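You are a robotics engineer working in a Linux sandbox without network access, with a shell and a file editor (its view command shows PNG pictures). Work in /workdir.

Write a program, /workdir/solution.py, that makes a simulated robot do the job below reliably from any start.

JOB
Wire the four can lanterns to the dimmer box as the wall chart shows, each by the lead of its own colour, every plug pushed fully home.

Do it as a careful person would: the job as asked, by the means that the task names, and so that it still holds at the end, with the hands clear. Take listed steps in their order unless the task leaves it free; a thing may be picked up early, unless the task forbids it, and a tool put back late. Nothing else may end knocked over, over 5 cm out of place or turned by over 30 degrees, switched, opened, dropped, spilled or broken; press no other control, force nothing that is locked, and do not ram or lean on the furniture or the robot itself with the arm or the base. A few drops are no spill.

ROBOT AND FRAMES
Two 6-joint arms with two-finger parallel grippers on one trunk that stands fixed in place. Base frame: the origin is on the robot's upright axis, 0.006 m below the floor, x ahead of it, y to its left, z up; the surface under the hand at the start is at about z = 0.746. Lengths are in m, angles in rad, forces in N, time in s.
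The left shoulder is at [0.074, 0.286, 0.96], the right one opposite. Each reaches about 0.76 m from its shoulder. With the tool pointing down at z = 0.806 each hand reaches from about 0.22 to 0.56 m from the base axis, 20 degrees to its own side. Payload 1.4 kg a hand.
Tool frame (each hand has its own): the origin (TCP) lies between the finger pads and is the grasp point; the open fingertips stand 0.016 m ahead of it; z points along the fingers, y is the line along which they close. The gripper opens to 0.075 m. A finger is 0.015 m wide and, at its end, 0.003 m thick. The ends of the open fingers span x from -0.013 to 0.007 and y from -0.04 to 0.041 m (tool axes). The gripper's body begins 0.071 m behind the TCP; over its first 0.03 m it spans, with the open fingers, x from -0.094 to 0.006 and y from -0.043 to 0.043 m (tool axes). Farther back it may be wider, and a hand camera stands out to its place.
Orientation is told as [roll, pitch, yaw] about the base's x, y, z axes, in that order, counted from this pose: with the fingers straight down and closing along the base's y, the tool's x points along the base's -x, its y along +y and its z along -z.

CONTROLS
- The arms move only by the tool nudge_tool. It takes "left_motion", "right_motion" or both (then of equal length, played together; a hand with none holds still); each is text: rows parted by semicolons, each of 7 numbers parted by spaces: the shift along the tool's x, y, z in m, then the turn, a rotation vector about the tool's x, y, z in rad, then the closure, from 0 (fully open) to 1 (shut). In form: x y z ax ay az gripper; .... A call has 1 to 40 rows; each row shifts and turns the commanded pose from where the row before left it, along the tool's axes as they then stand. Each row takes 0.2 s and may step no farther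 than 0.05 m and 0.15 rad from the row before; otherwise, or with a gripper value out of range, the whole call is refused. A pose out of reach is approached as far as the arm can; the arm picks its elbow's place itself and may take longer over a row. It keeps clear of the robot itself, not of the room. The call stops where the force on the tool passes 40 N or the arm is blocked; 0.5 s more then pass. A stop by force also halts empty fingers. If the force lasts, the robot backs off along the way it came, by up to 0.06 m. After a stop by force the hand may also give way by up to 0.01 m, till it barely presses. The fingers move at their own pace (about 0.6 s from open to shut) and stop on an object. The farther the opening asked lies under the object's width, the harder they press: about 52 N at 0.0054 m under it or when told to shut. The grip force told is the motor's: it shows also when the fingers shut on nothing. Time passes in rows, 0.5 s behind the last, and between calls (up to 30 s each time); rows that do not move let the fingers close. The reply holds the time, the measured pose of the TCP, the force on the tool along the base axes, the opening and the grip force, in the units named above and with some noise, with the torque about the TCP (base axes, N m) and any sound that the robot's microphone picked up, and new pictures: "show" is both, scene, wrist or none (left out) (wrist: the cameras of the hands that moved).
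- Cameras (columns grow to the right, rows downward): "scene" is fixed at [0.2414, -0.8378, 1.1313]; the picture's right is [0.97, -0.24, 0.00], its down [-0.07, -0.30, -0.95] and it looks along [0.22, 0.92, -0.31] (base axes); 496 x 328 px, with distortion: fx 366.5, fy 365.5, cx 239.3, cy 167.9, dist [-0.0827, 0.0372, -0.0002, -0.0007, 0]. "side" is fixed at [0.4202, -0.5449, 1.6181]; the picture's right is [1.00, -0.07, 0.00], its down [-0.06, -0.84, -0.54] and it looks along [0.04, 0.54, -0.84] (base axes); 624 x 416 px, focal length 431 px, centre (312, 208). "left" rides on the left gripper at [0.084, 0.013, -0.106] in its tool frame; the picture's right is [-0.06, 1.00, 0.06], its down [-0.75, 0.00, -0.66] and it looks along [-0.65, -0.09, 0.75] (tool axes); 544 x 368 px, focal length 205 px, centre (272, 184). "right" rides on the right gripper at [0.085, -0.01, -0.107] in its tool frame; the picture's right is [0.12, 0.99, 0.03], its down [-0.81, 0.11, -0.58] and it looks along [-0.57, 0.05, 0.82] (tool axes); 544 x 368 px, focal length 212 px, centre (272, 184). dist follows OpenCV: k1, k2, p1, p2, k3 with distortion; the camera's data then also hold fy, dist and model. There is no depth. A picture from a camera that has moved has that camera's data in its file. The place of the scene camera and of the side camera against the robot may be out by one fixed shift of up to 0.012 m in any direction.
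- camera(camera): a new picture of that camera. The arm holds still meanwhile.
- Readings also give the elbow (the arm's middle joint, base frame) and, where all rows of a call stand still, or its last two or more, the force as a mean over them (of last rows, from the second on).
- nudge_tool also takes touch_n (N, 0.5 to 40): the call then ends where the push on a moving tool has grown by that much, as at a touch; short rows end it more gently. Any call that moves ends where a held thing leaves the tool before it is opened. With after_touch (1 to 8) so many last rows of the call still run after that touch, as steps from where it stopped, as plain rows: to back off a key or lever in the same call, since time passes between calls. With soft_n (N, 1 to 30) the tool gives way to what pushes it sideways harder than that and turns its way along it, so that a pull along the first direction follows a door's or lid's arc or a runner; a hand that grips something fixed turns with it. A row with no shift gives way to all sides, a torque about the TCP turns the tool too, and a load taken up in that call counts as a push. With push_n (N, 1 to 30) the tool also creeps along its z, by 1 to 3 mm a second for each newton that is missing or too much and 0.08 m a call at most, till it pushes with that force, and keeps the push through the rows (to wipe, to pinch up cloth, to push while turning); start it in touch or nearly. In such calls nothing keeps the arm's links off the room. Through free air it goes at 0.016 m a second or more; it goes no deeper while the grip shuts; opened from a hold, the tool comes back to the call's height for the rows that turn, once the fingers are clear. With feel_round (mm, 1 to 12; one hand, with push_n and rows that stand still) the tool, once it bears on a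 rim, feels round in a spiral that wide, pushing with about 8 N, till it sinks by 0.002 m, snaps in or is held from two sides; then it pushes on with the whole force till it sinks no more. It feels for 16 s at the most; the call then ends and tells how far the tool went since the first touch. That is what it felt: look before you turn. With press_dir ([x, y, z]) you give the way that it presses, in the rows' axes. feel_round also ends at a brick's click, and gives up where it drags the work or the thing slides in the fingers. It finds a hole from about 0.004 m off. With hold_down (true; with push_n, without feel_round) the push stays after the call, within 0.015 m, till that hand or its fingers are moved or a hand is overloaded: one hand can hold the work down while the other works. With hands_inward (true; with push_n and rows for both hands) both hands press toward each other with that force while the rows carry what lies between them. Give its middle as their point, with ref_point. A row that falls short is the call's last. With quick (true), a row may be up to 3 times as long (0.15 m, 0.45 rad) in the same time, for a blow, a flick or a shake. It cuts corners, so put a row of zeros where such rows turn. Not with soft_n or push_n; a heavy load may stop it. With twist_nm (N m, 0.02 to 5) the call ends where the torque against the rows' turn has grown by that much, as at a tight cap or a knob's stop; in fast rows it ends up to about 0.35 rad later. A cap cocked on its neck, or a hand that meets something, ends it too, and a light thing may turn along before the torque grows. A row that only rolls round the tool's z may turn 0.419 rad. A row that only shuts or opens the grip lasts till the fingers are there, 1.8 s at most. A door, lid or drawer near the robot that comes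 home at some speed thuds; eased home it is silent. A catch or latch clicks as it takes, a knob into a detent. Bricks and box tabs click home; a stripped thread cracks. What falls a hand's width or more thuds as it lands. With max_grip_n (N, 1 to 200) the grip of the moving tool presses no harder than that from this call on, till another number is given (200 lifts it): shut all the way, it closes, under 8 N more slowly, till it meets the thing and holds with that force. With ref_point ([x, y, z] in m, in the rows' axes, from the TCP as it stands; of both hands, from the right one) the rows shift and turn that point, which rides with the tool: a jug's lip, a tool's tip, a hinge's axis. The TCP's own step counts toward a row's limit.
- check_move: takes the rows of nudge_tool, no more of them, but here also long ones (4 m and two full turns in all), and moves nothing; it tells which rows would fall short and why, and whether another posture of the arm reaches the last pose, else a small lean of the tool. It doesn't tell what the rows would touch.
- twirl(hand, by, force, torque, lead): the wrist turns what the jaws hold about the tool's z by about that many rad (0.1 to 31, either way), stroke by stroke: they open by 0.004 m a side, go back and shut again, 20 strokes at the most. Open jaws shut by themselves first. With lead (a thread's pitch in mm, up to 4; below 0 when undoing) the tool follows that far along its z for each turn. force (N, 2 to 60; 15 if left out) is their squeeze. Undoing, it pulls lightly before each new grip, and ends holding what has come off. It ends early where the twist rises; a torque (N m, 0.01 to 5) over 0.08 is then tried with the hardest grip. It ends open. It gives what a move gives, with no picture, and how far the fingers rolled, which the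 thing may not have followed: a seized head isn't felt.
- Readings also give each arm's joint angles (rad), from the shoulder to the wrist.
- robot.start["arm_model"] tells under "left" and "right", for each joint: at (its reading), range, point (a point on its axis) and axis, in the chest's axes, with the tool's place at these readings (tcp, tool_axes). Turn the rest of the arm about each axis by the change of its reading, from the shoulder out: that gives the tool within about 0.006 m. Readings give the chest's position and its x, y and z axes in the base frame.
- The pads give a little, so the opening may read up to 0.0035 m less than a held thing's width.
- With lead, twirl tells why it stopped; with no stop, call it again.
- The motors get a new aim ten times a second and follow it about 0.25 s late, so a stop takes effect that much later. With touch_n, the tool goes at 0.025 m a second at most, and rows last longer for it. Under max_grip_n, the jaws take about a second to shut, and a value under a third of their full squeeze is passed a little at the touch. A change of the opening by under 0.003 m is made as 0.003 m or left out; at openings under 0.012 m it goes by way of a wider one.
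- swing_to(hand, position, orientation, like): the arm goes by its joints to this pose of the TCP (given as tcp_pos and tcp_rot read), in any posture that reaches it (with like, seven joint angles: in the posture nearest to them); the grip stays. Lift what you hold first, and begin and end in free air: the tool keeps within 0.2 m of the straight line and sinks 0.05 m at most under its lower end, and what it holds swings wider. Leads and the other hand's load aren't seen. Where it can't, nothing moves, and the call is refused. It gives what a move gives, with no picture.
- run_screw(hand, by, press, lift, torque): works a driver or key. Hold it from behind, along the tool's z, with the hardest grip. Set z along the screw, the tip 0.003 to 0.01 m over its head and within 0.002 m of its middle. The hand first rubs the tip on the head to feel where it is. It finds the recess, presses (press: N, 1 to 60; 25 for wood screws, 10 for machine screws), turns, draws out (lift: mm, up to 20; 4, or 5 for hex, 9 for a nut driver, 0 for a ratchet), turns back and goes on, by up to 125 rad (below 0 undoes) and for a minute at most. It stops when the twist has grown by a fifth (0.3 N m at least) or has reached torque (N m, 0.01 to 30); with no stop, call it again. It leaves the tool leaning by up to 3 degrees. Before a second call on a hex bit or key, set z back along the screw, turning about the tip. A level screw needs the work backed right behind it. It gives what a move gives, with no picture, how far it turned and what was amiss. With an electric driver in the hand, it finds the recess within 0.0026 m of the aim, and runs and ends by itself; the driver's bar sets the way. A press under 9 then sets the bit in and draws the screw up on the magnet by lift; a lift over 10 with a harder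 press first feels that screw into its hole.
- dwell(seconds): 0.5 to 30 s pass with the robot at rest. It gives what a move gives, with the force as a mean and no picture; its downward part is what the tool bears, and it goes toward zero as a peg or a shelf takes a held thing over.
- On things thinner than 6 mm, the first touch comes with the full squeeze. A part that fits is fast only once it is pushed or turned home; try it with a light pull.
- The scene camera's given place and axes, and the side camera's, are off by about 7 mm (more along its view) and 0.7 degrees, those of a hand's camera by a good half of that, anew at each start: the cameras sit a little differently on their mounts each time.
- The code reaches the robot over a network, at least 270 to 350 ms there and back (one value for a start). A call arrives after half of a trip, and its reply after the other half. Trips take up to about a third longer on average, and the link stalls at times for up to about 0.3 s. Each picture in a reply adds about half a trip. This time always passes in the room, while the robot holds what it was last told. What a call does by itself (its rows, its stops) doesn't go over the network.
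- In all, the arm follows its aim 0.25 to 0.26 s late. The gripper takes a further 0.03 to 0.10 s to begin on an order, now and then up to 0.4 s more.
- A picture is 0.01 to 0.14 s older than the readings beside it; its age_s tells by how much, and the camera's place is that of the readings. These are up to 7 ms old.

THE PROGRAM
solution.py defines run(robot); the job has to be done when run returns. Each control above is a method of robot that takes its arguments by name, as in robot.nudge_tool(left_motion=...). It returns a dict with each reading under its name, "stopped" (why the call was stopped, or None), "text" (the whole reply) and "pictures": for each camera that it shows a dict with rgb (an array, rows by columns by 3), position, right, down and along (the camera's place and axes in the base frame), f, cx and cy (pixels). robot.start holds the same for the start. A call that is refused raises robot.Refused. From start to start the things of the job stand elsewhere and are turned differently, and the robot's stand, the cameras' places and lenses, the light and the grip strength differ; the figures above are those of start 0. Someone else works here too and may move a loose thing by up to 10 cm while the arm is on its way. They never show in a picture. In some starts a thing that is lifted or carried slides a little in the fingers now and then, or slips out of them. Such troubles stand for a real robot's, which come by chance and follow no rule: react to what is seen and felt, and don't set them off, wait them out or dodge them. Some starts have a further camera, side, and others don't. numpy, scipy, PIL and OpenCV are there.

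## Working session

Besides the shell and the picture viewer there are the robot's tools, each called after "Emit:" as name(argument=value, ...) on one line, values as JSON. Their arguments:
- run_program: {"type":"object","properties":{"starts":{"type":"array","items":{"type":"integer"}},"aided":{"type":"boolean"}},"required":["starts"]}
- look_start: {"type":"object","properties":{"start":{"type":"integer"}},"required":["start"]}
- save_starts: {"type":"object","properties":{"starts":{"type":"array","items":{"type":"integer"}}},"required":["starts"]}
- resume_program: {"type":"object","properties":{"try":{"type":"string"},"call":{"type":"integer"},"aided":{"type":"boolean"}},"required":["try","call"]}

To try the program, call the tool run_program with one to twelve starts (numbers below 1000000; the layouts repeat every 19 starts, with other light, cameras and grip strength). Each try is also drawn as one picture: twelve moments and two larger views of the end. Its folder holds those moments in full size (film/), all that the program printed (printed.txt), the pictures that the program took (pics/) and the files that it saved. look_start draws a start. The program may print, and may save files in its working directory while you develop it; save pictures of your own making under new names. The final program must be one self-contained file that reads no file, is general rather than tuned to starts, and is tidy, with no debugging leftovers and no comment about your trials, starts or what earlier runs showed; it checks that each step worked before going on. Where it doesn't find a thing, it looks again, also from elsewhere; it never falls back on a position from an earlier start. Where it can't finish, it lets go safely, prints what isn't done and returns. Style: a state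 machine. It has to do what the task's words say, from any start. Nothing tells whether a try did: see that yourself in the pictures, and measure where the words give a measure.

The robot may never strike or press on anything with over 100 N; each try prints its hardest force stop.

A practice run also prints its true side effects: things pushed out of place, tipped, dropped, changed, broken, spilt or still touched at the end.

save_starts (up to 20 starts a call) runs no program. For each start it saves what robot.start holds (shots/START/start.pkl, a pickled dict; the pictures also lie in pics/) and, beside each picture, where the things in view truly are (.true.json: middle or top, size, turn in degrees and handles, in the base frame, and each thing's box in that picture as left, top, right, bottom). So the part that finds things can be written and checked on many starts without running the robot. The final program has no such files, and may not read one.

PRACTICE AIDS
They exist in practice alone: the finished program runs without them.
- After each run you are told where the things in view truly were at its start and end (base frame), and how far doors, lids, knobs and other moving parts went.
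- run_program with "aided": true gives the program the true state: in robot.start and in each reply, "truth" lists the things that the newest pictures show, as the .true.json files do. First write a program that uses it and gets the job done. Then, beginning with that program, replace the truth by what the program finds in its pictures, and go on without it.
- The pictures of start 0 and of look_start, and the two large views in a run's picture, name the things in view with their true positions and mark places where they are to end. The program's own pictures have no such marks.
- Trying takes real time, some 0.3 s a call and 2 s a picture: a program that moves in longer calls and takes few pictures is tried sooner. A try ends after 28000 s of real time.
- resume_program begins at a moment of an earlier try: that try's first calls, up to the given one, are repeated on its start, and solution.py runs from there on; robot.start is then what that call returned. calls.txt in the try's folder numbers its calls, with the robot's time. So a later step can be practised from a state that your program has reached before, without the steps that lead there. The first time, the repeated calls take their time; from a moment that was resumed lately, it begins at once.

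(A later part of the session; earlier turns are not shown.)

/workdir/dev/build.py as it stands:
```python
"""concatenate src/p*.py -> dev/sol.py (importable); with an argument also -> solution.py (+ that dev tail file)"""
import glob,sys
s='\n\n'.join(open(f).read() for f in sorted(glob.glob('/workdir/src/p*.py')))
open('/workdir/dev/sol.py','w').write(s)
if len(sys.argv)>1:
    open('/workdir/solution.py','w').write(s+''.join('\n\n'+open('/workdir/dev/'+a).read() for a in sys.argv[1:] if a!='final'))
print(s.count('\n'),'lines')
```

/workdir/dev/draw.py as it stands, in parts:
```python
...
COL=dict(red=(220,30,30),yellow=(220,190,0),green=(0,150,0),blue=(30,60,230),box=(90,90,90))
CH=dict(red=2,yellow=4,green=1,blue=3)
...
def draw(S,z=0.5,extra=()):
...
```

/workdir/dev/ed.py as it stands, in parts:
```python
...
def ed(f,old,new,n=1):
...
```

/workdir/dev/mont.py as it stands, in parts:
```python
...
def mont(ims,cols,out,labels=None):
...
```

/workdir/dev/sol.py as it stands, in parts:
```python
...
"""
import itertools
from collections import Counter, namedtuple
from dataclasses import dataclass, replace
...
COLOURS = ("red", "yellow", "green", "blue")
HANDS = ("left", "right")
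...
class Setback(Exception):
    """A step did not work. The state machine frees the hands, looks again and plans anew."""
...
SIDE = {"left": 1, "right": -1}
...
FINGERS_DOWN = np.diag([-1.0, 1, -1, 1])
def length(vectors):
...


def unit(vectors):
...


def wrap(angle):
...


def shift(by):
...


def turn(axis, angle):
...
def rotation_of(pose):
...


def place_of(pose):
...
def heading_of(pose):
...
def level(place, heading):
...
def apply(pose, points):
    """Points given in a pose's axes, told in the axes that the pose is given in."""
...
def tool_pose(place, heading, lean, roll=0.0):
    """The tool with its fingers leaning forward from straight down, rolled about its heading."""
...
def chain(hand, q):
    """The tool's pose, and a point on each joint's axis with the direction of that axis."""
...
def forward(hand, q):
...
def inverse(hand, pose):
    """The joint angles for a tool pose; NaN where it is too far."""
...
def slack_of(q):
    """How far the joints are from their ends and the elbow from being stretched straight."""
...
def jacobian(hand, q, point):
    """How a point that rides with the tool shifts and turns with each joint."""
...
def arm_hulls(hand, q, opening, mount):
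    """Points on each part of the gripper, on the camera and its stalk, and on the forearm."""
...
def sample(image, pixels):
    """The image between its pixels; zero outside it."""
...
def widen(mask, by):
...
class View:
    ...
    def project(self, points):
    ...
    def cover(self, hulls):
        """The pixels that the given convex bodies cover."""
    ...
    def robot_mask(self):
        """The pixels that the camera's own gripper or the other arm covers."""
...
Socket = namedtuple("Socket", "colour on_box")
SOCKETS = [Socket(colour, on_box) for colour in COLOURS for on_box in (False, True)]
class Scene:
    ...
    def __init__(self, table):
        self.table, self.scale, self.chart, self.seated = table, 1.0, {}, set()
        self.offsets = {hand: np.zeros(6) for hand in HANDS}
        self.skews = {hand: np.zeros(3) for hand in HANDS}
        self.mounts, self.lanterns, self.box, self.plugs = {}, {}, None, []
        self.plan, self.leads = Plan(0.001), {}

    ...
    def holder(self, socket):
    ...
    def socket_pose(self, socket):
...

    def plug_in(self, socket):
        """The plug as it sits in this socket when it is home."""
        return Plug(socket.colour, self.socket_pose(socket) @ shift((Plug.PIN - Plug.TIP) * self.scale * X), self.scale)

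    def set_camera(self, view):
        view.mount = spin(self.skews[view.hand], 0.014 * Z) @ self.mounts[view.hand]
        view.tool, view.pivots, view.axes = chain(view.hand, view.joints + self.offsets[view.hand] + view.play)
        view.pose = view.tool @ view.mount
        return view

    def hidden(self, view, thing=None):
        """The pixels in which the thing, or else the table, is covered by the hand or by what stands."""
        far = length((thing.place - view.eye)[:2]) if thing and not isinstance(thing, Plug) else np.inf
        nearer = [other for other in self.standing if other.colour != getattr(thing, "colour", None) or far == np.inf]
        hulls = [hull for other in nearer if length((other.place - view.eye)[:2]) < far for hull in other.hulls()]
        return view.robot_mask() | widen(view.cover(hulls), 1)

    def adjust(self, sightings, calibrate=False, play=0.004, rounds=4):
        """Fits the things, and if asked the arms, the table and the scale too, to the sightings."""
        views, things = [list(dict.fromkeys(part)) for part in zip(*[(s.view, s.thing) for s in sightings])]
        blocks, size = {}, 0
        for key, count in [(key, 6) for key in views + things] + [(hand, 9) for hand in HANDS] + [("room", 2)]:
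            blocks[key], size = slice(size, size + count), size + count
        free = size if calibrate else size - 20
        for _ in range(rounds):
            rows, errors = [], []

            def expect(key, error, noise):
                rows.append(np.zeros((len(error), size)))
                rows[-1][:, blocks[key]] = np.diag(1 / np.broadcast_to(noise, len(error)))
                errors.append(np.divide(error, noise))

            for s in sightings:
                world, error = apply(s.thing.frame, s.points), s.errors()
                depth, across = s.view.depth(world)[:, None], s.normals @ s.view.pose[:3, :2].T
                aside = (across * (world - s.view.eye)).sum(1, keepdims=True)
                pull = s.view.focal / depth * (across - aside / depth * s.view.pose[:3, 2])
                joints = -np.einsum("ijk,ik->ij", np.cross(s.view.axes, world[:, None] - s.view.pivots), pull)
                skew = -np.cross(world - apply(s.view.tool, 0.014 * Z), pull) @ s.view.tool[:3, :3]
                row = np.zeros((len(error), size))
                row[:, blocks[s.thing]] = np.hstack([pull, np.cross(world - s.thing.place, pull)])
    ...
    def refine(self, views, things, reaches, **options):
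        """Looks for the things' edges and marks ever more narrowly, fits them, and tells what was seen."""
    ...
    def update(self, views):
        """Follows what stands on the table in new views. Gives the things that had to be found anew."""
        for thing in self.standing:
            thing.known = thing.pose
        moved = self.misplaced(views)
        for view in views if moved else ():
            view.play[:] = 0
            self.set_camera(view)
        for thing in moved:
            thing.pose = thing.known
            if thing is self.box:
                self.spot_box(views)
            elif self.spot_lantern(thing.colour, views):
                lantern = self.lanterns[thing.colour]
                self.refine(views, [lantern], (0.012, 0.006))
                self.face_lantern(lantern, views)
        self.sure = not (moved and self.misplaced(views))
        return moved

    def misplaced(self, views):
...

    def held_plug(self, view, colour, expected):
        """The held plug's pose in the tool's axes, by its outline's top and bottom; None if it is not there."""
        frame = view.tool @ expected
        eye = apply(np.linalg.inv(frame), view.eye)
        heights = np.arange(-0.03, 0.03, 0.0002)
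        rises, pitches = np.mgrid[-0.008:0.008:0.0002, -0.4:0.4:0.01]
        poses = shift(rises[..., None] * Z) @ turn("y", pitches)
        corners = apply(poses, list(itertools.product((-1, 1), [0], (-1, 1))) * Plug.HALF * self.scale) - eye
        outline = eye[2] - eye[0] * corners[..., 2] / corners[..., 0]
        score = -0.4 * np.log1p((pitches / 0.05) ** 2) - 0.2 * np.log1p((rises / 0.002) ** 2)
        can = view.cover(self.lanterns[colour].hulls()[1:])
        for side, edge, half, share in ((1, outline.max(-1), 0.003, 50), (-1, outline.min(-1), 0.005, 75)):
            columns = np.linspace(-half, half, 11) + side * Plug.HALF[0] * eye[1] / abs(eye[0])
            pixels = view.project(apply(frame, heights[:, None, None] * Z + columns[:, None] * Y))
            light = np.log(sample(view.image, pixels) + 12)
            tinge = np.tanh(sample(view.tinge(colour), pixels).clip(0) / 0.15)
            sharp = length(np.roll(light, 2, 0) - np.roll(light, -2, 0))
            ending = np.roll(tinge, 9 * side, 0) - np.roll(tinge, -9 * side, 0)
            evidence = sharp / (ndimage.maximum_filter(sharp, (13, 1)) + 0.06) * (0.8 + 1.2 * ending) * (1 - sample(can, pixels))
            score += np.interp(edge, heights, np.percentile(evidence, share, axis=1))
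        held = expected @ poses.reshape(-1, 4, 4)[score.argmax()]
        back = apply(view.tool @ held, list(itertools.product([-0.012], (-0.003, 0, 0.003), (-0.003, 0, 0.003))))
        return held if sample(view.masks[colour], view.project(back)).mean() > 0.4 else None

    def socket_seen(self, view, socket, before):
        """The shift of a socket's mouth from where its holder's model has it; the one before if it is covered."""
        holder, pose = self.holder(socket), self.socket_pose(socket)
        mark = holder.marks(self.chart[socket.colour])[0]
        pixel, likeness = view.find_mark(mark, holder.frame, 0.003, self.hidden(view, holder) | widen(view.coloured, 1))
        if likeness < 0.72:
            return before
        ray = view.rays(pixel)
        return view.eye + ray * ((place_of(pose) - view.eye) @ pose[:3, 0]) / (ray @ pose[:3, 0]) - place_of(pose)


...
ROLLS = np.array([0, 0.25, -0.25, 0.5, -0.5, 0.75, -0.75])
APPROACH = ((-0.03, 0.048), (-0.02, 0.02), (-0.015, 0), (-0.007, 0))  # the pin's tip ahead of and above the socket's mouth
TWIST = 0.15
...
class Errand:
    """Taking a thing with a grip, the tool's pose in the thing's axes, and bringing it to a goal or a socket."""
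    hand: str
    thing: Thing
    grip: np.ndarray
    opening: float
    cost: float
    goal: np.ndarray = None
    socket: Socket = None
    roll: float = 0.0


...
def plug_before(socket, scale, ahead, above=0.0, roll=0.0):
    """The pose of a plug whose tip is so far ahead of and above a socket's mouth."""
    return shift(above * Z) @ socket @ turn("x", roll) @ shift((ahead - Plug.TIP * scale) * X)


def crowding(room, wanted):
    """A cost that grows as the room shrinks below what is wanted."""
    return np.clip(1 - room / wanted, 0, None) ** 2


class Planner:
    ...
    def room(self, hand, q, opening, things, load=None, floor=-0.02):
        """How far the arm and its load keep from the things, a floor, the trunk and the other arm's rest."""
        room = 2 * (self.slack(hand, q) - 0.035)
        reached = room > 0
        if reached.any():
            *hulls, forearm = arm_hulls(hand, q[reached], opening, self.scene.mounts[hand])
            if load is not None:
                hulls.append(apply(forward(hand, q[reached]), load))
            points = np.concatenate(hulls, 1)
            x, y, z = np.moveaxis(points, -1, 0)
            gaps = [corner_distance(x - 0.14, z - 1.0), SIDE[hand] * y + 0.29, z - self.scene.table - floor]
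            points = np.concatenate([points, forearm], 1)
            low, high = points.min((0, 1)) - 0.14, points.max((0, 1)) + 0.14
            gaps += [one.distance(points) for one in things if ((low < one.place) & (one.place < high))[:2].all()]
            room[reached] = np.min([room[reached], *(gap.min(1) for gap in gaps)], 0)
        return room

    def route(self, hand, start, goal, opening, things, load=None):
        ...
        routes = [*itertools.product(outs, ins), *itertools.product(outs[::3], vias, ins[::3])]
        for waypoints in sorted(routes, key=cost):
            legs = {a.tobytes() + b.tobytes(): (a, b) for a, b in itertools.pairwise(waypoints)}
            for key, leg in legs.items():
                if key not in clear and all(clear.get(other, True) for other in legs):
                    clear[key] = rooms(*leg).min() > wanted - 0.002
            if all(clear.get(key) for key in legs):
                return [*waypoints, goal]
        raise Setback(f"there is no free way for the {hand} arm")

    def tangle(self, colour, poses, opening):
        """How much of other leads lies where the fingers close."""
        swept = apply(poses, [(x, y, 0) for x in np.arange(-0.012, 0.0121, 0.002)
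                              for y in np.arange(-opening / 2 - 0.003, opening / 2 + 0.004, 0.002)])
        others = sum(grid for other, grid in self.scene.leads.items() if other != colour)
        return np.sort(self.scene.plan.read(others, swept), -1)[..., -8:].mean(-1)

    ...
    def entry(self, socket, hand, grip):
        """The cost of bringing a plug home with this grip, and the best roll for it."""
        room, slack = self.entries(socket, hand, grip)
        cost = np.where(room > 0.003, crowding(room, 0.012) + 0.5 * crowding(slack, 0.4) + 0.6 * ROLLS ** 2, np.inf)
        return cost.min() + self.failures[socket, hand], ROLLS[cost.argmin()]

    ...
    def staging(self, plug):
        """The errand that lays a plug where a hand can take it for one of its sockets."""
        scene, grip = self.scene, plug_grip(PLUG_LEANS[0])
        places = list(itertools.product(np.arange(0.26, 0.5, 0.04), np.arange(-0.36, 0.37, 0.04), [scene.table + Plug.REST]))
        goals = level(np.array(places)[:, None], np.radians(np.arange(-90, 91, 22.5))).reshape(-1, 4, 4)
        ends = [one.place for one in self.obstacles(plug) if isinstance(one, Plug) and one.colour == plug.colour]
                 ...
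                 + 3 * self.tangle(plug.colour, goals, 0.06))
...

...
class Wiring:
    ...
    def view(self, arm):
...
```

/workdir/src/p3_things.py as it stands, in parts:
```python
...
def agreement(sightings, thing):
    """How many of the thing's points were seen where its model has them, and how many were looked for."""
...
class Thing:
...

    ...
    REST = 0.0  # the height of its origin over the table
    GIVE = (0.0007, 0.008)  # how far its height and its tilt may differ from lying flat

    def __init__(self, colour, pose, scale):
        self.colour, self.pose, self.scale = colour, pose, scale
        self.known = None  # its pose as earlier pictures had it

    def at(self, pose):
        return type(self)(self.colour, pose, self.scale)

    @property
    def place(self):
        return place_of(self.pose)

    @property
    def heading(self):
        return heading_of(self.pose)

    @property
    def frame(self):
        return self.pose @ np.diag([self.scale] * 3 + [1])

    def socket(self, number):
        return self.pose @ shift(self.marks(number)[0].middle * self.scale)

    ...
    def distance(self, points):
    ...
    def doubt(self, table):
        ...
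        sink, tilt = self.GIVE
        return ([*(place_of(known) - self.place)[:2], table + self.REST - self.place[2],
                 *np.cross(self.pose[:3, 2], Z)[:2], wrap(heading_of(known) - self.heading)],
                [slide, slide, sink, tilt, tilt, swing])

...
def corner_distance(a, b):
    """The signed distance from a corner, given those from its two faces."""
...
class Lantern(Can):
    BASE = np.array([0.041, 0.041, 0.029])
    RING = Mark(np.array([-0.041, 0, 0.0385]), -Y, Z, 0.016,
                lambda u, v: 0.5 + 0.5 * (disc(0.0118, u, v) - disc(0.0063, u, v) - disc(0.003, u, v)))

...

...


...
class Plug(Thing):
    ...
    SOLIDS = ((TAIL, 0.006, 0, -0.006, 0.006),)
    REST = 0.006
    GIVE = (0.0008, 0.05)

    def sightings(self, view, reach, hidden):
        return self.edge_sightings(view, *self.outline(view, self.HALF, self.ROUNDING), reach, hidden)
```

```bash
cd /workdir/dev && cat > ../src/p5_arm.py <<'E'
# ---------------------------------------------------------------- the arms

STIFFNESS = np.array([80, 80, 80, 13, 10, 10.0])  # N m a rad
SAG = np.array([0, 2, 3.6, 1.8, 0, 0]) / 1000  # by how much each joint sinks under its aim
FRICTION = np.array([5.5, 1, 1, 9, 11.3, 10.5]) / 1000  # by how much each joint trails its aim
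REACH_FRICTION = np.array([0, 58, 50, 83, 0, 0]) / 1000  # and how much more for each m that it holds the hand out
LEVERS = np.array([0.5, 0.4, 0.4, 0.25, 0.25, 0.25])  # about how far the hand moves for a rad of each joint
WIDEST = 0.075


def between(start, goal, stride):
    """Evenly spaced joint angles from after the start up to the goal."""
    return np.linspace(start, goal, 2 + int(length((goal - start) * LEVERS) / stride))[1:]


def yielding(hand, q, force, point=(0, 0, 0)):
    """By how much the aim must lie beyond the joints for a point in the tool's axes to press with a force."""
    slopes = jacobian(hand, q, apply(forward(hand, q), point))[..., :3]
    return np.einsum("...jk,...k->...j", slopes, force) / STIFFNESS


class Arm:
    """Drives one arm by its true joint angles, allowing for its soft joints and their friction."""

    def __init__(self, robot, hand, scene):
        self.robot, self.hand, self.scene = robot, hand, scene
        self.closure, self.squeeze, self.weight, self.snapped = 0.0, 200, 0.0, False
        self.take(robot.start)
        self.command = self.readings

    def take(self, reply):
        pose = shift(reply[f"{self.hand}_tcp_pos"])
        pose[:3, :3] = Rotation.from_euler("xyz", reply[f"{self.hand}_tcp_rot"]).as_matrix()
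        self.readings = inverse(self.hand, pose @ FINGERS_DOWN)
        if np.isnan(self.readings).any():
            self.readings = np.delete(reply[f"{self.hand}_joint angles"], 2)
        self.opening = reply[f"{self.hand}_width"]
        self.force = np.array(reply[f"{self.hand}_wrist_force"])
        self.snapped |= "snap" in str(reply.get("heard"))

    @property
    def q(self):
        return self.readings + self.scene.offsets[self.hand]

    @property
    def aim(self):
        return self.command + self.scene.offsets[self.hand]

    @property
    def tool(self):
        return forward(self.hand, self.q)

    def reset_aim(self):
        """Gives the arm an absolute aim, so that the rows after it start from a known pose."""
        pose = forward(self.hand, self.readings)
        angles = Rotation.from_matrix((pose @ FINGERS_DOWN)[:3, :3]).as_euler("xyz")
        try:
            reply = self.robot.swing_to(hand=self.hand, position=place_of(pose).tolist(), orientation=angles.tolist())
        except self.robot.Refused:
            return
        self.command = self.readings
        self.take(reply)

    def drive(self, aims):
        """Leads the aim through these joint angles, a row for each, and lets the arm come to rest."""
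        path = [self.command]
        for command in np.asarray(aims) - self.scene.offsets[self.hand]:
            step = np.linalg.inv(forward(self.hand, path[-1])) @ forward(self.hand, command)
            rows = 1 + int(max(length(place_of(step)) / 0.046, length(rotation_of(step)) / 0.14))
            path.extend(np.linspace(path[-1], command, rows + 1)[1:])
        poses = forward(self.hand, np.array(path + path[-1:]))
        rows = [" ".join(f"{value:.6f}" for value in (*place_of(step), *rotation_of(step), self.closure))
                for step in np.linalg.inv(poses[:-1]) @ poses[1:]]
        self.command = path[-1]
        for first in range(0, len(rows), 40):
            motion = {f"{self.hand}_motion": ";".join(rows[first:first + 40])}
            reply = self.robot.nudge_tool(**motion, show="none", max_grip_n=self.squeeze)
            self.take(reply)
            if reply["stopped"] or "out of reach" in reply["text"]:
                self.command = self.readings
                raise Setback(f"the {self.hand} arm stopped: {reply['stopped'] or 'it could not go that far'}")

    def ease_into(self, aims):
        self.drive([*between(self.aim, aims[0], 0.012), *aims[1:]])

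    def load(self, q):
        """By how much the aim must lie beyond the joints to hold up the arm and what it carries."""
        return yielding(self.hand, q, self.weight * Z) - SAG

    def friction(self, q):
        tool, pivots, _ = chain(self.hand, q)
        reach = length((apply(tool, (-0.044, 0, -0.12)) - pivots)[:, :2])
        return FRICTION + REACH_FRICTION * reach + 0.15 * abs(yielding(self.hand, q, self.weight * Z))

    def bear(self, weight):
        """Takes up this weight where the hand is, and lets off any other push."""
        self.weight = weight
        self.ease_into([self.q + self.load(self.q)])

    def follow(self, waypoints, stride):
        """Moves through the waypoints, slowing at the end."""
        path = np.vstack([self.q] + [between(a, b, stride) for a, b in itertools.pairwise([self.q, *waypoints])])
        if length((path[-1] - path[-2]) * LEVERS) > 0.008:
            path = np.vstack([path[:-1], path[-1] + np.outer((0.3, 0), path[-2] - path[-1])])
        aims, ways = [], ((self.aim - self.q - self.load(self.q)) / self.friction(self.q)).clip(-1, 1)
        for before, q in itertools.pairwise(path):
            ways = np.where(abs(q - before) > 0.002 / len(path), np.sign(q - before), ways)
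            aims.append(q + self.load(q) + ways * self.friction(q))
        self.drive(aims)

    def solve(self, pose):
        q = inverse(self.hand, pose)
        if slack_of(q - self.scene.offsets[self.hand]).min() < 0.01:
            raise Setback(f"the {self.hand} arm does not reach that far")
        return q

    def move(self, *poses, stride=0.015):
        self.follow(self.solve(np.array(poses)), stride)

    def press(self, poses, point, forces):
        """Goes through the poses, a row for each, while a point in the tool's axes presses with these forces."""
        q = self.solve(poses)
        ways = (np.diff(q, axis=0, prepend=q[:1]) * len(q) / 0.02).clip(-1, 1)
        self.ease_into(q - SAG + yielding(self.hand, q, forces, point) + 0.75 * ways * self.friction(q[0]))

    def set_fingers(self, opening, squeeze=200):
        self.closure, self.squeeze = 1 - opening / WIDEST, squeeze
        self.drive([self.aim])
E
cat > ../src/p6_planner.py <<'E'
# ---------------------------------------------------------------- free ways for the arms


class Router:
    """Finds ways for the arms that touch nothing."""

    def __init__(self, scene):
        self.scene = scene

    def slack(self, hand, q):
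        return slack_of(q - self.scene.offsets[hand])

    def room(self, hand, q, opening, things, load=None, floor=-1.0):
        """How far the arm and its load keep from the things, a floor, the trunk and the other arm's rest."""
        room = 2 * (self.slack(hand, q) - 0.035)
        reached = room > 0
        if reached.any():
            q = q[reached]
            *hulls, forearm = arm_hulls(hand, q, opening, self.scene.mounts[hand])
            tool, read = forward(hand, q), forward(hand, q - self.scene.offsets[hand])
            points = np.concatenate(hulls + ([] if load is None else [apply(tool, load)]), 1)
            x, y, z = np.moveaxis(apply(read @ np.linalg.inv(tool), points), -1, 0)
            gaps = [2 * corner_distance(x - 0.158, z - 1.0), SIDE[hand] * y + 0.29,
                    points[..., 2] - self.scene.table - floor]
            points = np.concatenate([points, forearm], 1)
            low, high = points.min((0, 1)) - 0.14, points.max((0, 1)) + 0.14
            gaps += [one.distance(points) for one in things if ((low < one.place) & (one.place < high))[:2].all()]
            room[reached] = np.min([room[reached], *(gap.min(1) for gap in gaps)], 0)
        return room

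    def ways_out(self, hand, q, room, wanted):
        """Joint angles in free air that a short, straight move reaches."""
        pose = forward(hand, q)
        backs = [0 * X] + [far * way for far in (0.04, 0.1, 0.17) for way in (unit(np.cross(Z, pose[:3, 1])), -X)]
        shifts = [back + up * Z for back in backs for up in (0, 0.025, 0.06, 0.11, 0.16, 0.22)]
        ends = inverse(hand, shift(shifts + [-0.04 * Z, 0.04 * X, 0.04 * X + 0.06 * Z]) @ pose)
        least = min(room(q[None], floor=-0.02)[0] - 0.001, wanted - 0.008)
        return [end for end in ends[room(ends) > wanted] if room(between(q, end, 0.01), floor=-0.02).min() > least]

    def route(self, hand, start, goal, opening, things, load=None, floor=0.025, tether=None):
        """Waypoints to the goal: out of the start, across, and in. A load stays low and near its tether."""
        def room(q, floor=floor):
            return self.room(hand, q, opening, things, load, floor)

        def cost(waypoints):
            path = np.array([start, *waypoints, goal])
            places = place_of(forward(hand, path))
            strain = 0 if tether is None else (length(places - tether) - 0.4).clip(0).sum()
            return (length(np.diff(path, axis=0) * LEVERS).sum() + 20 * strain
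                    + (load is not None) * 3 * places[:, 2].max())

        places = np.array(list(itertools.product((0.32, 0.42), np.arange(-0.3, 0.31, 0.15), (0.08, 0.24))))
        headings = np.arctan2(places[:, 1] - 0.3 * SIDE[hand], places[:, 0])
        vias, rooms = inverse(hand, tool_pose(places + self.scene.table * Z, headings, 0.7)), {}
        for wanted in (0.016, 0.008, 0.002):
            outs, ins = (self.ways_out(hand, q, room, wanted) for q in (start, goal))
            routes = [*itertools.product(outs, ins), *itertools.product(outs[::3], vias[room(vias) > wanted], ins[::3])]
            for waypoints in sorted(routes, key=cost):
                for a, b in itertools.pairwise(waypoints):
                    leg = a.tobytes() + b.tobytes()
                    if leg not in rooms:
                        rooms[leg] = room(between(a, b, 0.015)).min()
                    if rooms[leg] < wanted - 0.002:
                        break
                else:
                    return [*waypoints, goal]
        raise Setback(f"there is no free way for the {hand} arm")


# ---------------------------------------------------------------- planning

PLUG_LEANS = np.array([0.78, 0.7, 0.86])  # leans at which the gripper clears the cans and its camera the table
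ROLLS = np.array([0, 0.25, -0.25, 0.5, -0.5, 0.75, -0.75])
APPROACH = ((-0.03, 0.048), (-0.016, 0.02), (-0.005, 0.007))  # the pin's tip ahead of and above the socket's mouth
TWIST = 0.15
HOVER = 0.055  # how high the hand stays over what it takes or lays
RELEASE = 0.022  # the opening at which it lets a plug go
LIFT = 0.035  # how high it lifts a lantern
CAN_APPROACH = shift(-0.075 * Z)
LEAD_SPAN = 0.355  # how far a lead reaches between its bends behind the two plugs


@dataclass
class Errand:
    """Taking a thing with a grip, the tool's pose in the thing's axes, and bringing it to a goal or a socket."""
    hand: str
    thing: Thing
    grip: np.ndarray
    opening: float
    cost: float
    goal: np.ndarray = None
    socket: Socket = None
    roll: float = 0.0


def cheapest(errands):
    return min((one for one in errands if one and np.isfinite(one.cost)), key=lambda one: one.cost, default=None)


def dearer(errand, by, **changes):
    return errand and replace(errand, cost=errand.cost + by, **changes)


def crowding(room, wanted):
    """A cost that grows as the room shrinks below what is wanted."""
    return np.clip(1 - room / wanted, 0, None) ** 2


def raised(heights, poses):
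    return shift(np.outer(heights, Z))[:, None] @ poses


def plug_grip(lean, heading=0.0):
    return tool_pose(-0.003 * X, heading, lean) @ shift(-0.012 * Z)


def plug_before(mouth, scale, ahead, above=0.0, roll=0.0):
    """The pose of a plug whose tip is so far ahead of and above a socket's mouth."""
    lift, advance = np.multiply.outer(above, Z), np.multiply.outer(ahead - Plug.TIP * scale, X)
    return shift(lift) @ mouth @ turn("x", roll) @ shift(advance)


class Planner(Router):
    """Chooses what to do next."""

    ANY_GRIPS = plug_grip(np.array([0.5, 0.2, 0.78, -0.1, -0.35])[:, None], np.array([0, np.pi])).reshape(-1, 4, 4)

    def __init__(self, scene):
        super().__init__(scene)
        self.failures, self.lanes, self.hindrances = Counter(), {}, {}

    def next_errand(self):
        scene = self.scene
        errand = self.rearranging() or cheapest(map(self.pressing, scene.shallow))
        if errand:
            return errand
        errands = [errand for plug in scene.plugs for errand in self.pluggings(plug)]
        for ways, extra in ((map(self.staging, scene.plugs), 1.2), (map(self.dragging, scene.loose_ends()), 2.2)):
            if not any(errand and errand.cost < extra + 0.3 for errand in errands):
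                errands += [dearer(errand, extra) for errand in ways]
        begun = {socket.colour for socket in scene.seated}
        return cheapest(dearer(one, 2 * scene.span(one.thing.colour) - 0.4 * (one.thing.colour in begun))
                        for one in errands if one)

    # -- plugs

    def tangle(self, colour, poses, opening):
        """How much of other leads lies where the fingers close."""
        swept = apply(poses, [(x, y, 0) for x in np.arange(-0.012, 0.0121, 0.002)
                              for y in np.arange(-opening / 2 - 0.003, opening / 2 + 0.004, 0.002)])
        others = sum(grid for other, grid in self.scene.leads.items() if other != colour)
        return np.sort(self.scene.plan.read(others, swept), -1)[..., -8:].mean(-1)

    def grasps(self, thing, grips):
        """The ways in which a hand can take a plug or a lead from the table with one of these grips."""
        found = []
        for hand, opening in itertools.product(HANDS, (0.032, 0.021)):
            q = inverse(hand, raised((0, 0.025, HOVER), thing.pose @ grips))
            room = self.room(hand, q, opening, self.scene.obstacles(thing)).min(0)
            cost = (crowding(room, 0.008) + crowding(self.slack(hand, q).min(0), 0.2) * 0.3 + 0.1 * (opening < 0.03)
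                    + 3 * self.tangle(thing.colour, thing.pose, opening) + self.failures[thing.whereabouts, hand])
            found += [Errand(hand, thing, grips[i], opening, cost[i] + 0.03 * i) for i in np.flatnonzero(room > 0.002)]
        return found

    def entering(self, mouth, hand, grip):
        """For each roll, the joint angles with which this grip brings a plug home, and how awkward they are."""
        stops = [(*stop, 0) for stop in APPROACH] + [(-0.002, 0.03, 0), (Plug.PIN, 0, TWIST), (Plug.PIN, 0, -TWIST)]
        q = inverse(hand, np.array([plug_before(mouth, self.scene.scale, ahead, above, ROLLS + twist) @ grip
                                    for ahead, above, twist in stops]))
        pushing = q[-2:] + yielding(hand, q[-2:], 16 * (mouth[:3, 0] - Z), apply(np.linalg.inv(grip), Plug.TIP * X))
        cost = 0.5 * crowding(self.slack(hand, q).min(0), 0.4) + 0.6 * ROLLS ** 2
        return q, np.where(self.slack(hand, pushing).min(0) > 0.03, cost, np.inf)

    def entry(self, socket, hand, grip):
        """The cost of bringing a plug home with this grip, and the best roll for it."""
        q, cost = self.entering(self.scene.socket_pose(socket), hand, grip)
        room = self.room(hand, q, RELEASE, self.scene.obstacles(socket), floor=0).min(0)
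        cost = np.where(room > 0.003, cost + crowding(room, 0.012), np.inf)
        return cost.min() + self.failures[socket, hand], ROLLS[cost.argmin()]

    def pluggings(self, plug):
        """The errands that take this plug straight to one of its sockets, rather not across its other end."""
        scene, errands = self.scene, []
        grasps = self.grasps(plug, plug_grip(PLUG_LEANS))
        for socket in (socket for socket in scene.pending if socket.colour == plug.colour):
            mouth, other = (place_of(scene.socket_pose(socket._replace(on_box=end)))
                            for end in (socket.on_box, not socket.on_box))
            crossed = any((one.place - plug.place) @ (other - mouth) < 0
                          for one in scene.plugs if one.colour == plug.colour)
            for errand in grasps:
                cost, roll = self.entry(socket, errand.hand, errand.grip)
                cost += length(plug.place - mouth) + 1.5 * crossed
                errands.append(dearer(errand, cost, socket=socket, roll=roll))
        return errands

    def pressing(self, socket):
        """The errand that takes a plug that sits short of home, to push it on."""
        errands = []
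        for hand, grip in itertools.product(HANDS, plug_grip(PLUG_LEANS)):
            cost, roll = self.entry(socket, hand, grip)
            plug = self.scene.plug_in(socket)
            plug.pose = plug.pose @ turn("x", roll) @ shift(-self.scene.shallow[socket] * X)
            errands.append(Errand(hand, plug, grip, RELEASE, cost, socket=socket, roll=roll))
        return cheapest(one for one in errands if self.failures[socket, one.hand] < 1.5)

    def table_poses(self, headings):
        places = itertools.product(np.arange(0.26, 0.5, 0.04), np.arange(-0.36, 0.37, 0.04), [self.scene.table])
        return level(np.array(list(places))[:, None] + Plug.REST * Z, headings).reshape(-1, 4, 4)

    def berths(self, plug):
        """Poses on the table from which a hand can take this plug to one of its sockets, and their costs."""
        scene, grip, others = self.scene, plug_grip(PLUG_LEANS[0]), self.scene.obstacles(plug)
        goals = self.table_poses(np.radians(np.arange(-90, 91, 22.5)))
        outward = place_of(goals) - scene.other_end(plug)
        costs = (length(place_of(goals) - plug.place) + 0.1 * abs(wrap(heading_of(goals) - plug.heading))
                 + 10 * (length(outward) - 0.36).clip(0) + 0.2 * (1 - (unit(outward) * goals[:, :3, 0]).sum(1))
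                 + 3 * self.tangle(plug.colour, goals, 0.06))
        onward = np.inf
        for hand in HANDS:
            entry = min([3] + [self.entry(one, hand, grip)[0] for one in scene.pending if one.colour == plug.colour])
            q = inverse(hand, goals @ grip)
            room = self.room(hand, q, 0.032, others)
            cost = entry + crowding(room, 0.05) + crowding(self.slack(hand, q), 0.6)
            onward = np.minimum(onward, np.where(room > 0.008, cost, np.inf))
        return goals, costs + onward

    def carrying(self, grasps, goals, costs):
        """The cheapest errand that takes a thing by one of these grasps to one of these goals."""
        best = np.argsort(costs)[:np.isfinite(costs).sum()][:300]
        errands = []
        for errand in grasps if len(best) else ():
            q = inverse(errand.hand, raised((0, HOVER), goals[best] @ errand.grip))
            free = best[self.room(errand.hand, q, 0.032, self.scene.obstacles(errand.thing)).min(0) > 0.012]
            errands += [dearer(errand, costs[i], goal=goals[i], socket=None) for i in free[:1]]
        return cheapest(errands)

    def staging(self, plug):
        """The errand that lays a plug where a hand can take it for one of its sockets."""
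        grasps = self.grasps(plug, self.ANY_GRIPS)
        return self.carrying(grasps, *self.berths(plug)) if grasps else None

    def dragging(self, end):
        """The errand that takes a lead near a loose end and draws that end into the open."""
        scene, goals = self.scene, self.table_poses(np.radians(np.arange(-180, 180, 45)))
        for piece in scene.lead_pieces(end):
            grasps = [one for one in self.grasps(piece, self.ANY_GRIPS[[0, 1, 2, 3, 6, 7]]) if one.cost < 1.2]
            trail, pull = length(piece.place - end.place), place_of(goals) - end.place
            lands = place_of(goals) - trail * unit(pull)
            costs = (2 * trail + 2 * length(lands[:, :2] - (0.35, 0)) + 5 * abs(length(pull) - trail - 0.1)
                     + crowding(np.min([one.distance(lands) for one in scene.standing], 0), 0.1)
                     + 0.3 * abs(wrap(heading_of(goals) - piece.heading)) + self.tangle(end.colour, shift(lands), 0.04)
                     + 20 * (length(place_of(goals) - scene.other_end(end)) + trail - 0.4).clip(0))
            errand = self.carrying(grasps, goals, np.where(length(pull) > trail + 0.05, costs / 2, np.inf))
            if errand:
                return errand
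        return None

    # -- lanterns

    def lane(self, mouth):
        """For each hand and roll, the points that the arm takes up before a socket, and how awkward that is."""
        if mouth.tobytes() not in self.lanes:
            points, costs = [], []
            for hand in HANDS:
                q, cost = self.entering(mouth, hand, plug_grip(PLUG_LEANS[0]))
                q = q[[0, -2, -1]].swapaxes(0, 1)
                hulls = arm_hulls(hand, np.nan_to_num(q), RELEASE, self.scene.mounts[hand])
                points.append(np.concatenate(hulls, 2).reshape(len(ROLLS), -1, 3))
                costs.append(np.where(self.room(hand, q, RELEASE, []).min(1) > 0.02, cost, np.inf))
            usable = np.isfinite(np.concatenate(costs))
            self.lanes[mouth.tobytes()] = np.float32(np.concatenate(points)[usable]), np.concatenate(costs)[usable]
        return self.lanes[mouth.tobytes()]

    def blockage(self, mouth, things):
        points, costs = self.lane(mouth)
        for thing in things:
            key = mouth.tobytes() + thing.pose.tobytes()
            if key not in self.hindrances:
                room = thing.distance(points).min(1) if length(thing.place - place_of(mouth)) < 0.3 else 1.0
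                self.hindrances[key] = np.where(room > 0.006, 2 * crowding(room, 0.02), 2.5 - 10 * room)
            costs = costs + self.hindrances[key]
        return costs.min(initial=6)

    def trouble(self, scene):
        """How badly the things stand: sockets that no hand gets at, leads that are too short or pinned down."""
        blocked = sum(self.blockage(scene.socket_pose(socket), set(scene.standing) - {scene.holder(socket)})
                      for socket in scene.pending if socket.on_box or socket.colour in scene.lanterns)
        short = sum(60 * max(0, scene.span(colour) - LEAD_SPAN * scene.scale) for colour in scene.lanterns)
        return blocked + short + 2.5 * sum(bool(lantern.pinned) for lantern in scene.lanterns.values())

    def stands(self, lantern):
        """Free poses for a lantern within the part of the table that is in use, and their costs, cheapest first."""
        scene = self.scene
        steps = np.array([0, 0.015, 0.03, 0.045, 0.07, 0.1, 0.13, 0.165, 0.2, 0.24])
        moves = np.array(list(itertools.product(*[np.union1d(steps, -steps)] * 2, np.arange(-4, 5) * 0.42)))
        far, turned = length(moves[:, :2]), abs(moves[:, 2])
        poses = level(lantern.place * (1, 1, 0) + moves * (1, 1, 0) + scene.table * Z, lantern.heading + moves[:, 2])
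        feet = apply(poses, lantern.footprint())
        used = np.vstack([apply(one.pose, one.footprint()) for one in scene.obstacles()])[:, :2]
        free = ((feet[..., :2] > used.min(0) - 0.02) & (feet[..., :2] < used.max(0) + (0.005, 0.02))).all((1, 2))
        for other in scene.obstacles(lantern):
            free &= other.distance(feet).min(1) > 0.018
        under = apply(poses, [(x, y, 0) for x, y in itertools.product(np.arange(-0.052, 0.053, 0.004), repeat=2)])
        free &= scene.plan.read(sum(scene.leads.values()), under).sum(1) < 1
        costs = 0.8 + 4 * far + 0.3 * turned + 0.4 * ((far > 0.046) | (turned > 0.45)) + self.failures[lantern.colour]
        return sorted(zip(costs[free], poses[free]), key=lambda one: one[0])

    def lifting(self, lantern, goal):
        """The errand that takes a lantern round its can, just under the rim, and sets it on a goal."""
        grips = tool_pose((Lantern.HEIGHT * lantern.scale - 0.025) * Z, np.radians(np.arange(-180, 180, 15))[:, None],
                          np.array([0.8, 0.55, 1.0, 1.15])).reshape(-1, 4, 4)
        poses = np.array([pose for end in (lantern.pose, goal)
                          for pose in (end @ grips @ CAN_APPROACH, *raised((0, LIFT), end @ grips))])
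        errands = []
        for hand in HANDS:
            q = inverse(hand, poses)
            room = self.room(hand, q, WIDEST, self.scene.obstacles(lantern)).min(0)
            slack = self.slack(hand, np.vstack([q, q + yielding(hand, q, Lantern.WEIGHT * Z)])).min(0)
            cost = np.where((room > 0.008) & (slack > 0.05), crowding(room, 0.03) + crowding(slack, 0.6), np.inf)
            cost += 0.3 * abs(np.arccos(-grips[:, 2, 2]) - 0.8)
            errands.append(Errand(hand, lantern, grips[cost.argmin()], WIDEST, 0.4 * cost.min(), goal))
        return cheapest(errands)

    def rearranging(self):
        """The errand that sets a lantern aside, if that takes more trouble away than it makes."""
        scene, best = self.scene, None
        self.lanes, self.hindrances = {}, {}
        least = self.trouble(scene)
        for colour, lantern in scene.lanterns.items():
            rest = self.trouble(scene.with_lantern(colour, None))
            for cost, pose in self.stands(lantern) if rest + 0.8 < least else ():
                if rest + cost > least:
                    break
                cost += self.trouble(scene.with_lantern(colour, pose))
                errand = dearer(self.lifting(lantern, pose), cost) if cost < least else None
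                if errand and errand.cost < least:
                    best, least = errand, errand.cost
        return best
E
python3 - <<'E'
from ed import *
ed('p0','import itertools\n','import copy\nimport itertools\n')
ed('p3','''        self.known = None  # its pose as earlier pictures had it
''','''        self.known = None  # its pose as earlier pictures had it
        self.rest = self.REST * scale
        self.pinned = set()  # the colours of the leads that it stands on
''')
ed('p3','table + self.REST - self.place[2]','table + self.rest - self.place[2]')
ed('p3','''    def socket(self, number):''','''    @property
    def whereabouts(self):
        return self.colour, *np.round(self.place[:2] / 0.04)

    def footprint(self, margin=0.0):
        """Points all round its foot, in its own axes."""
        depth, width = np.multiply(self.SOLIDS[0][:2], self.scale) + margin
        corners = [(depth * i, width * j, 0) for i, j in ((1, 1), (1, -1), (-1, -1), (-1, 1), (1, 1))]
        return np.vstack([np.linspace(a, b, 6, endpoint=False) for a, b in itertools.pairwise(corners)])

    def socket(self, number):''')
ed('p3','''    BASE = np.array([0.041, 0.041, 0.029])
''','''    BASE, WEIGHT = np.array([0.041, 0.041, 0.029]), 10.5
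    WIDTHS = (0.05, 0.068)
''')
ed('p3','''    REST = 0.006
    GIVE = (0.0008, 0.05)
''','''    REST = 0.006
    GIVE = (0.0008, 0.05)
    WIDTHS = (0.008, 0.0135)
''')
ed('p3','''may differ from lying flat
''','''may differ from lying flat
    WIDTHS = (0, 0)  # between what openings the fingers stop on it
''')
open('../src/p3_things.py','a').write('''

class Piece(Thing):
    """A short piece of a lead. Its origin is as high as a plug's, so that the same grips fit."""

    SOLIDS = ((0.01, 0.002, 0, -0.006, 0),)
    REST = Plug.REST
    WIDTHS = (0.0006, 0.006)
''')
ed('p4','''        self.table, self.scale, self.chart, self.seated = table, 1.0, {}, set()
''','''        self.table, self.scale, self.chart = table, 1.0, {}
        self.seated = {}  # the sockets that hold their plugs, and how each plug is rolled
        self.shallow = {}  # those whose plugs are not home, and by how much
''')
between('p4','    def plug_in(self, socket):','    def set_camera','''    def plug_in(self, socket):
        """The plug as it sits in this socket when it is home."""
        pose = self.socket_pose(socket) @ shift((Plug.PIN - Plug.TIP) * self.scale * X)
        plug = Plug(socket.colour, pose @ turn("x", self.seated.get(socket, 0)), self.scale)
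        plug.known, plug.rest, plug.up = pose, plug.place[2] - self.table, plug.pose[:3, 2]
        return plug

    def obstacles(self, without=None):
        """Everything on the table, but for one thing or the plug in one socket."""
        seated = [self.plug_in(one) for one in self.seated if one != without and self.holder(one) is not without]
        return [thing for thing in self.standing + self.plugs + seated if thing is not without]

    def with_lantern(self, colour, pose):
        """The scene as it would be with a lantern elsewhere, or without it."""
        other = copy.copy(self)
        other.lanterns = {key: one for key, one in self.lanterns.items() if key != colour}
        if pose is not None:
            other.lanterns[colour] = Lantern(colour, pose, self.scale)
        return other

    def span(self, colour):
        """How far a lead must reach from socket to socket, passing in front of what stands between them."""
        ends = np.array([apply(self.socket_pose(Socket(colour, end)), -0.05 * X)[:2] for end in (False, True)])
        right, left = ends[np.argsort(ends[:, 1])]
        feet = np.vstack([apply(one.pose, one.footprint(0.004))[:, :2] for one in self.standing])
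        front = np.interp(feet[:, 1], (right[1], left[1]), (right[0], left[0]), -1, -1)
        hull = cv2.convexHull(np.float32([*ends, *feet[feet[:, 0] < front]]))
        return cv2.arcLength(hull, True) - length(left - right)

    def other_end(self, plug):
        """Where the other end of a plug's lead is."""
        ends = [one.place for one in self.obstacles(plug) if isinstance(one, Plug) and one.colour == plug.colour]
        return max(ends, key=lambda end: length(end - plug.place), default=apply(plug.pose, -0.2 * X))

    def loose_ends(self):
        """The loose plugs, and for each lead that lacks one the piece farthest from its other end."""
        ends = list(self.plugs)
        for colour, grid in self.leads.items():
            spots = self.plan.spots[grid > 0.35] + (self.table + Piece.REST) * Z
            found = [one.place for one in self.obstacles() if isinstance(one, Plug) and one.colour == colour]
            if len(found) < 2 and len(spots):
                ends.append(Piece(colour, shift(spots[length(spots - [*found, spots[0]][0]).argmax()]), self.scale))
        return ends

    def lead_pieces(self, end):
        """Straight pieces of a lead that lie on the table, ever farther from one of its ends."""
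        grid = cv2.GaussianBlur(self.leads[end.colour], (0, 0), 1.5)
        slope_x, slope_y = np.gradient(grid)
        across = ndimage.gaussian_filter((slope_x + 1j * slope_y) ** 2, 4)
        spots = self.plan.spots + (self.table + Piece.REST) * Z
        clear = (grid > 0.25) & (length(spots - self.other_end(end)) > 0.12)
        for far in np.arange(0.045, 0.22, 0.015):
            score = grid * abs(across) * clear * (abs(length(spots - end.place) - far) < 0.004)
            best = np.unravel_index(score.argmax(), score.shape)
            if score[best] > 0:
                yield Piece(end.colour, level(spots[best], (np.angle(across[best]) + np.pi) / 2), self.scale)

''')
between('p4','        far = length((thing.place - view.eye)[:2]) if thing','    def adjust','''        nearer = self.standing
        if isinstance(thing, Plug):
            sight = np.linspace(view.eye, thing.place, 60)[:-3]
            nearer = [other for other in nearer if other.distance(sight).min() < 0.01]
        elif thing:
            far = length(thing.place - view.eye)
            nearer = [other for other in nearer if other is not thing and length(other.place - view.eye) < far]
        return view.robot_mask() | widen(view.cover(hull for other in nearer for hull in other.hulls()), 1)

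''')
ed('p4','''        self.sure = not (moved and self.misplaced(views))
''','''        if moved:
            self.misplaced(views)
''')
ed('p4','''    def held_plug(''','''    def gaps(self, views):
        """How far the plug in each socket stands out from home; infinite where it is gone."""
        plugs = {socket: self.plug_in(socket) for socket in self.seated}
        sightings = self.refine(views, [*self.standing, *plugs.values()], (0.007, 0.003)) if plugs else []
        gaps = {}
        for socket, plug in plugs.items():
            seen, sought = agreement(sightings, plug)
            gone = sought > 12 and seen < 0.3 * sought
            gaps[socket] = np.inf if gone else -apply(np.linalg.inv(self.plug_in(socket).pose), plug.place)[0]
        return gaps

    def held_plug(''')
ed('p3','''        self.rest = self.REST * scale
''','''        self.rest, self.up = self.REST * scale, Z
''')
ed('p3','np.cross(self.pose[:3, 2], Z)[:2]','np.cross(self.pose[:3, 2], self.up)[:2]')
ed('p4','''"""The held plug's pose in the tool's axes, by its outline's top and bottom; None if it is not there."""''','''"""How much higher and more pitched than expected the held plug is; None if it is not there."""''')
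between('p4','        held = expected @ poses.reshape','    def socket_seen','''        best = np.unravel_index(score.argmax(), score.shape)
        back = apply(frame @ poses[best], list(itertools.product([-0.012], (-0.003, 0, 0.003), (-0.003, 0, 0.003))))
        return (rises[best], pitches[best]) if sample(view.masks[colour], view.project(back)).mean() > 0.4 else None

''')
between('p3','    def at(self, pose):','    @property\n    def place','')
E
python3 build.py; cat > t_arr.py <<'E'
import os; os.environ['OMP_NUM_THREADS']='1'; os.environ['OPENBLAS_NUM_THREADS']='1'
from draw import *
import time,sys
def one(k):
    S=scene(k); S.chart=CH; S.seated={}; S.shallow={}
    for t in S.standing+S.plugs: t.pinned=getattr(t,'pinned',set())
    P=Planner(S); o=f'{k:2d} tr {P.trouble(S):.1f} span {max(map(S.span,COLOURS)):.2f} '; t=time.time(); ex=[]
    for _ in range(5):
        e=P.rearranging()
        if not e: break
        ex.append((apply(e.thing.pose,e.thing.footprint()),COL[e.thing.colour]))
        o+=f'| {e.thing.colour} {e.hand[0]} {length(place_of(e.goal)-e.thing.place)*100:.0f}cm {np.degrees(wrap(heading_of(e.goal)-e.thing.heading)):.0f} ln {np.arccos(-e.grip[2,2]):.2f} '
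        S.lanterns=S.with_lantern(e.thing.colour,e.goal).lanterns
    o+=f'=> {P.trouble(S):.1f} span {max(map(S.span,COLOURS)):.2f} worst {max(min(P.entry(s,h,plug_grip(l))[0] for l in PLUG_LEANS for h in HANDS) for s in SOCKETS):.1f} t {time.time()-t:.0f}'
    return o,(draw(S,extra=ex) if ex else None),k
from multiprocessing import Pool
R=list(Pool(2).imap(one,[int(a) for a in sys.argv[1:]] or range(19)))
for r in R: print(r[0])
R=[r for r in R if r[1] is not None]; mont([r[1][:260] for r in R],3,'../view/a.png',[r[2] for r in R])
E
python3 t_arr.py
```

```text
1724 lines
 0 tr 0.1 span 0.30 => 0.1 span 0.30 worst 0.2 t 0
 1 tr 3.3 span 0.27 | red l 5cm -24 ln 0.80 => 0.7 span 0.27 worst 0.5 t 1
 2 tr 2.5 span 0.36 | green r 0cm -24 ln 0.80 => 0.5 span 0.33 worst 0.5 t 1
 3 tr 1.0 span 0.35 => 1.0 span 0.35 worst 0.3 t 0
 4 tr 2.5 span 0.32 | yellow r 5cm -24 ln 1.00 => 0.0 span 0.32 worst 0.3 t 2
 5 tr 5.5 span 0.30 | green r 5cm 48 ln 1.15 | red l 2cm -96 ln 1.00 => 0.4 span 0.34 worst 0.2 t 11
 6 tr 13.2 span 0.44 | green r 10cm -24 ln 1.00 | red l 4cm 24 ln 0.80 => 0.6 span 0.37 worst 0.3 t 4
 7 tr 8.1 span 0.28 | red l 3cm -24 ln 0.80 => 2.6 span 0.28 worst inf t 2
 8 tr 2.8 span 0.38 | red l 3cm 24 ln 0.80 => 0.1 span 0.34 worst 0.3 t 1
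 9 tr 1.0 span 0.31 | yellow l 0cm 24 ln 0.80 => 0.0 span 0.31 worst 0.3 t 1
10 tr 6.7 span 0.31 | red l 4cm -24 ln 0.80 => 1.1 span 0.31 worst 0.4 t 1
11 tr 2.8 span 0.35 | yellow l 2cm 24 ln 0.80 => 0.0 span 0.35 worst 0.2 t 1
12 tr 5.1 span 0.39 | green r 2cm 0 ln 0.80 | yellow l 5cm 0 ln 0.80 => 1.3 span 0.36 worst 0.5 t 9
13 tr 0.2 span 0.32 => 0.2 span 0.32 worst 0.2 t 0
14 tr 0.1 span 0.33 => 0.1 span 0.33 worst 0.2 t 0
15 tr 6.0 span 0.30 | blue r 0cm 24 ln 0.80 => 0.0 span 0.33 worst 0.3 t 1
16 tr 0.9 span 0.37 => 0.9 span 0.37 worst 0.5 t 0
17 tr 5.6 span 0.34 | green r 7cm 48 ln 0.80 => 0.3 span 0.34 worst 0.4 t 3
18 tr 6.6 span 0.31 | red r 28cm 0 ln 1.00 | blue r 12cm 0 ln 0.80 => 0.0 span 0.31 worst 0.3 t 7
```

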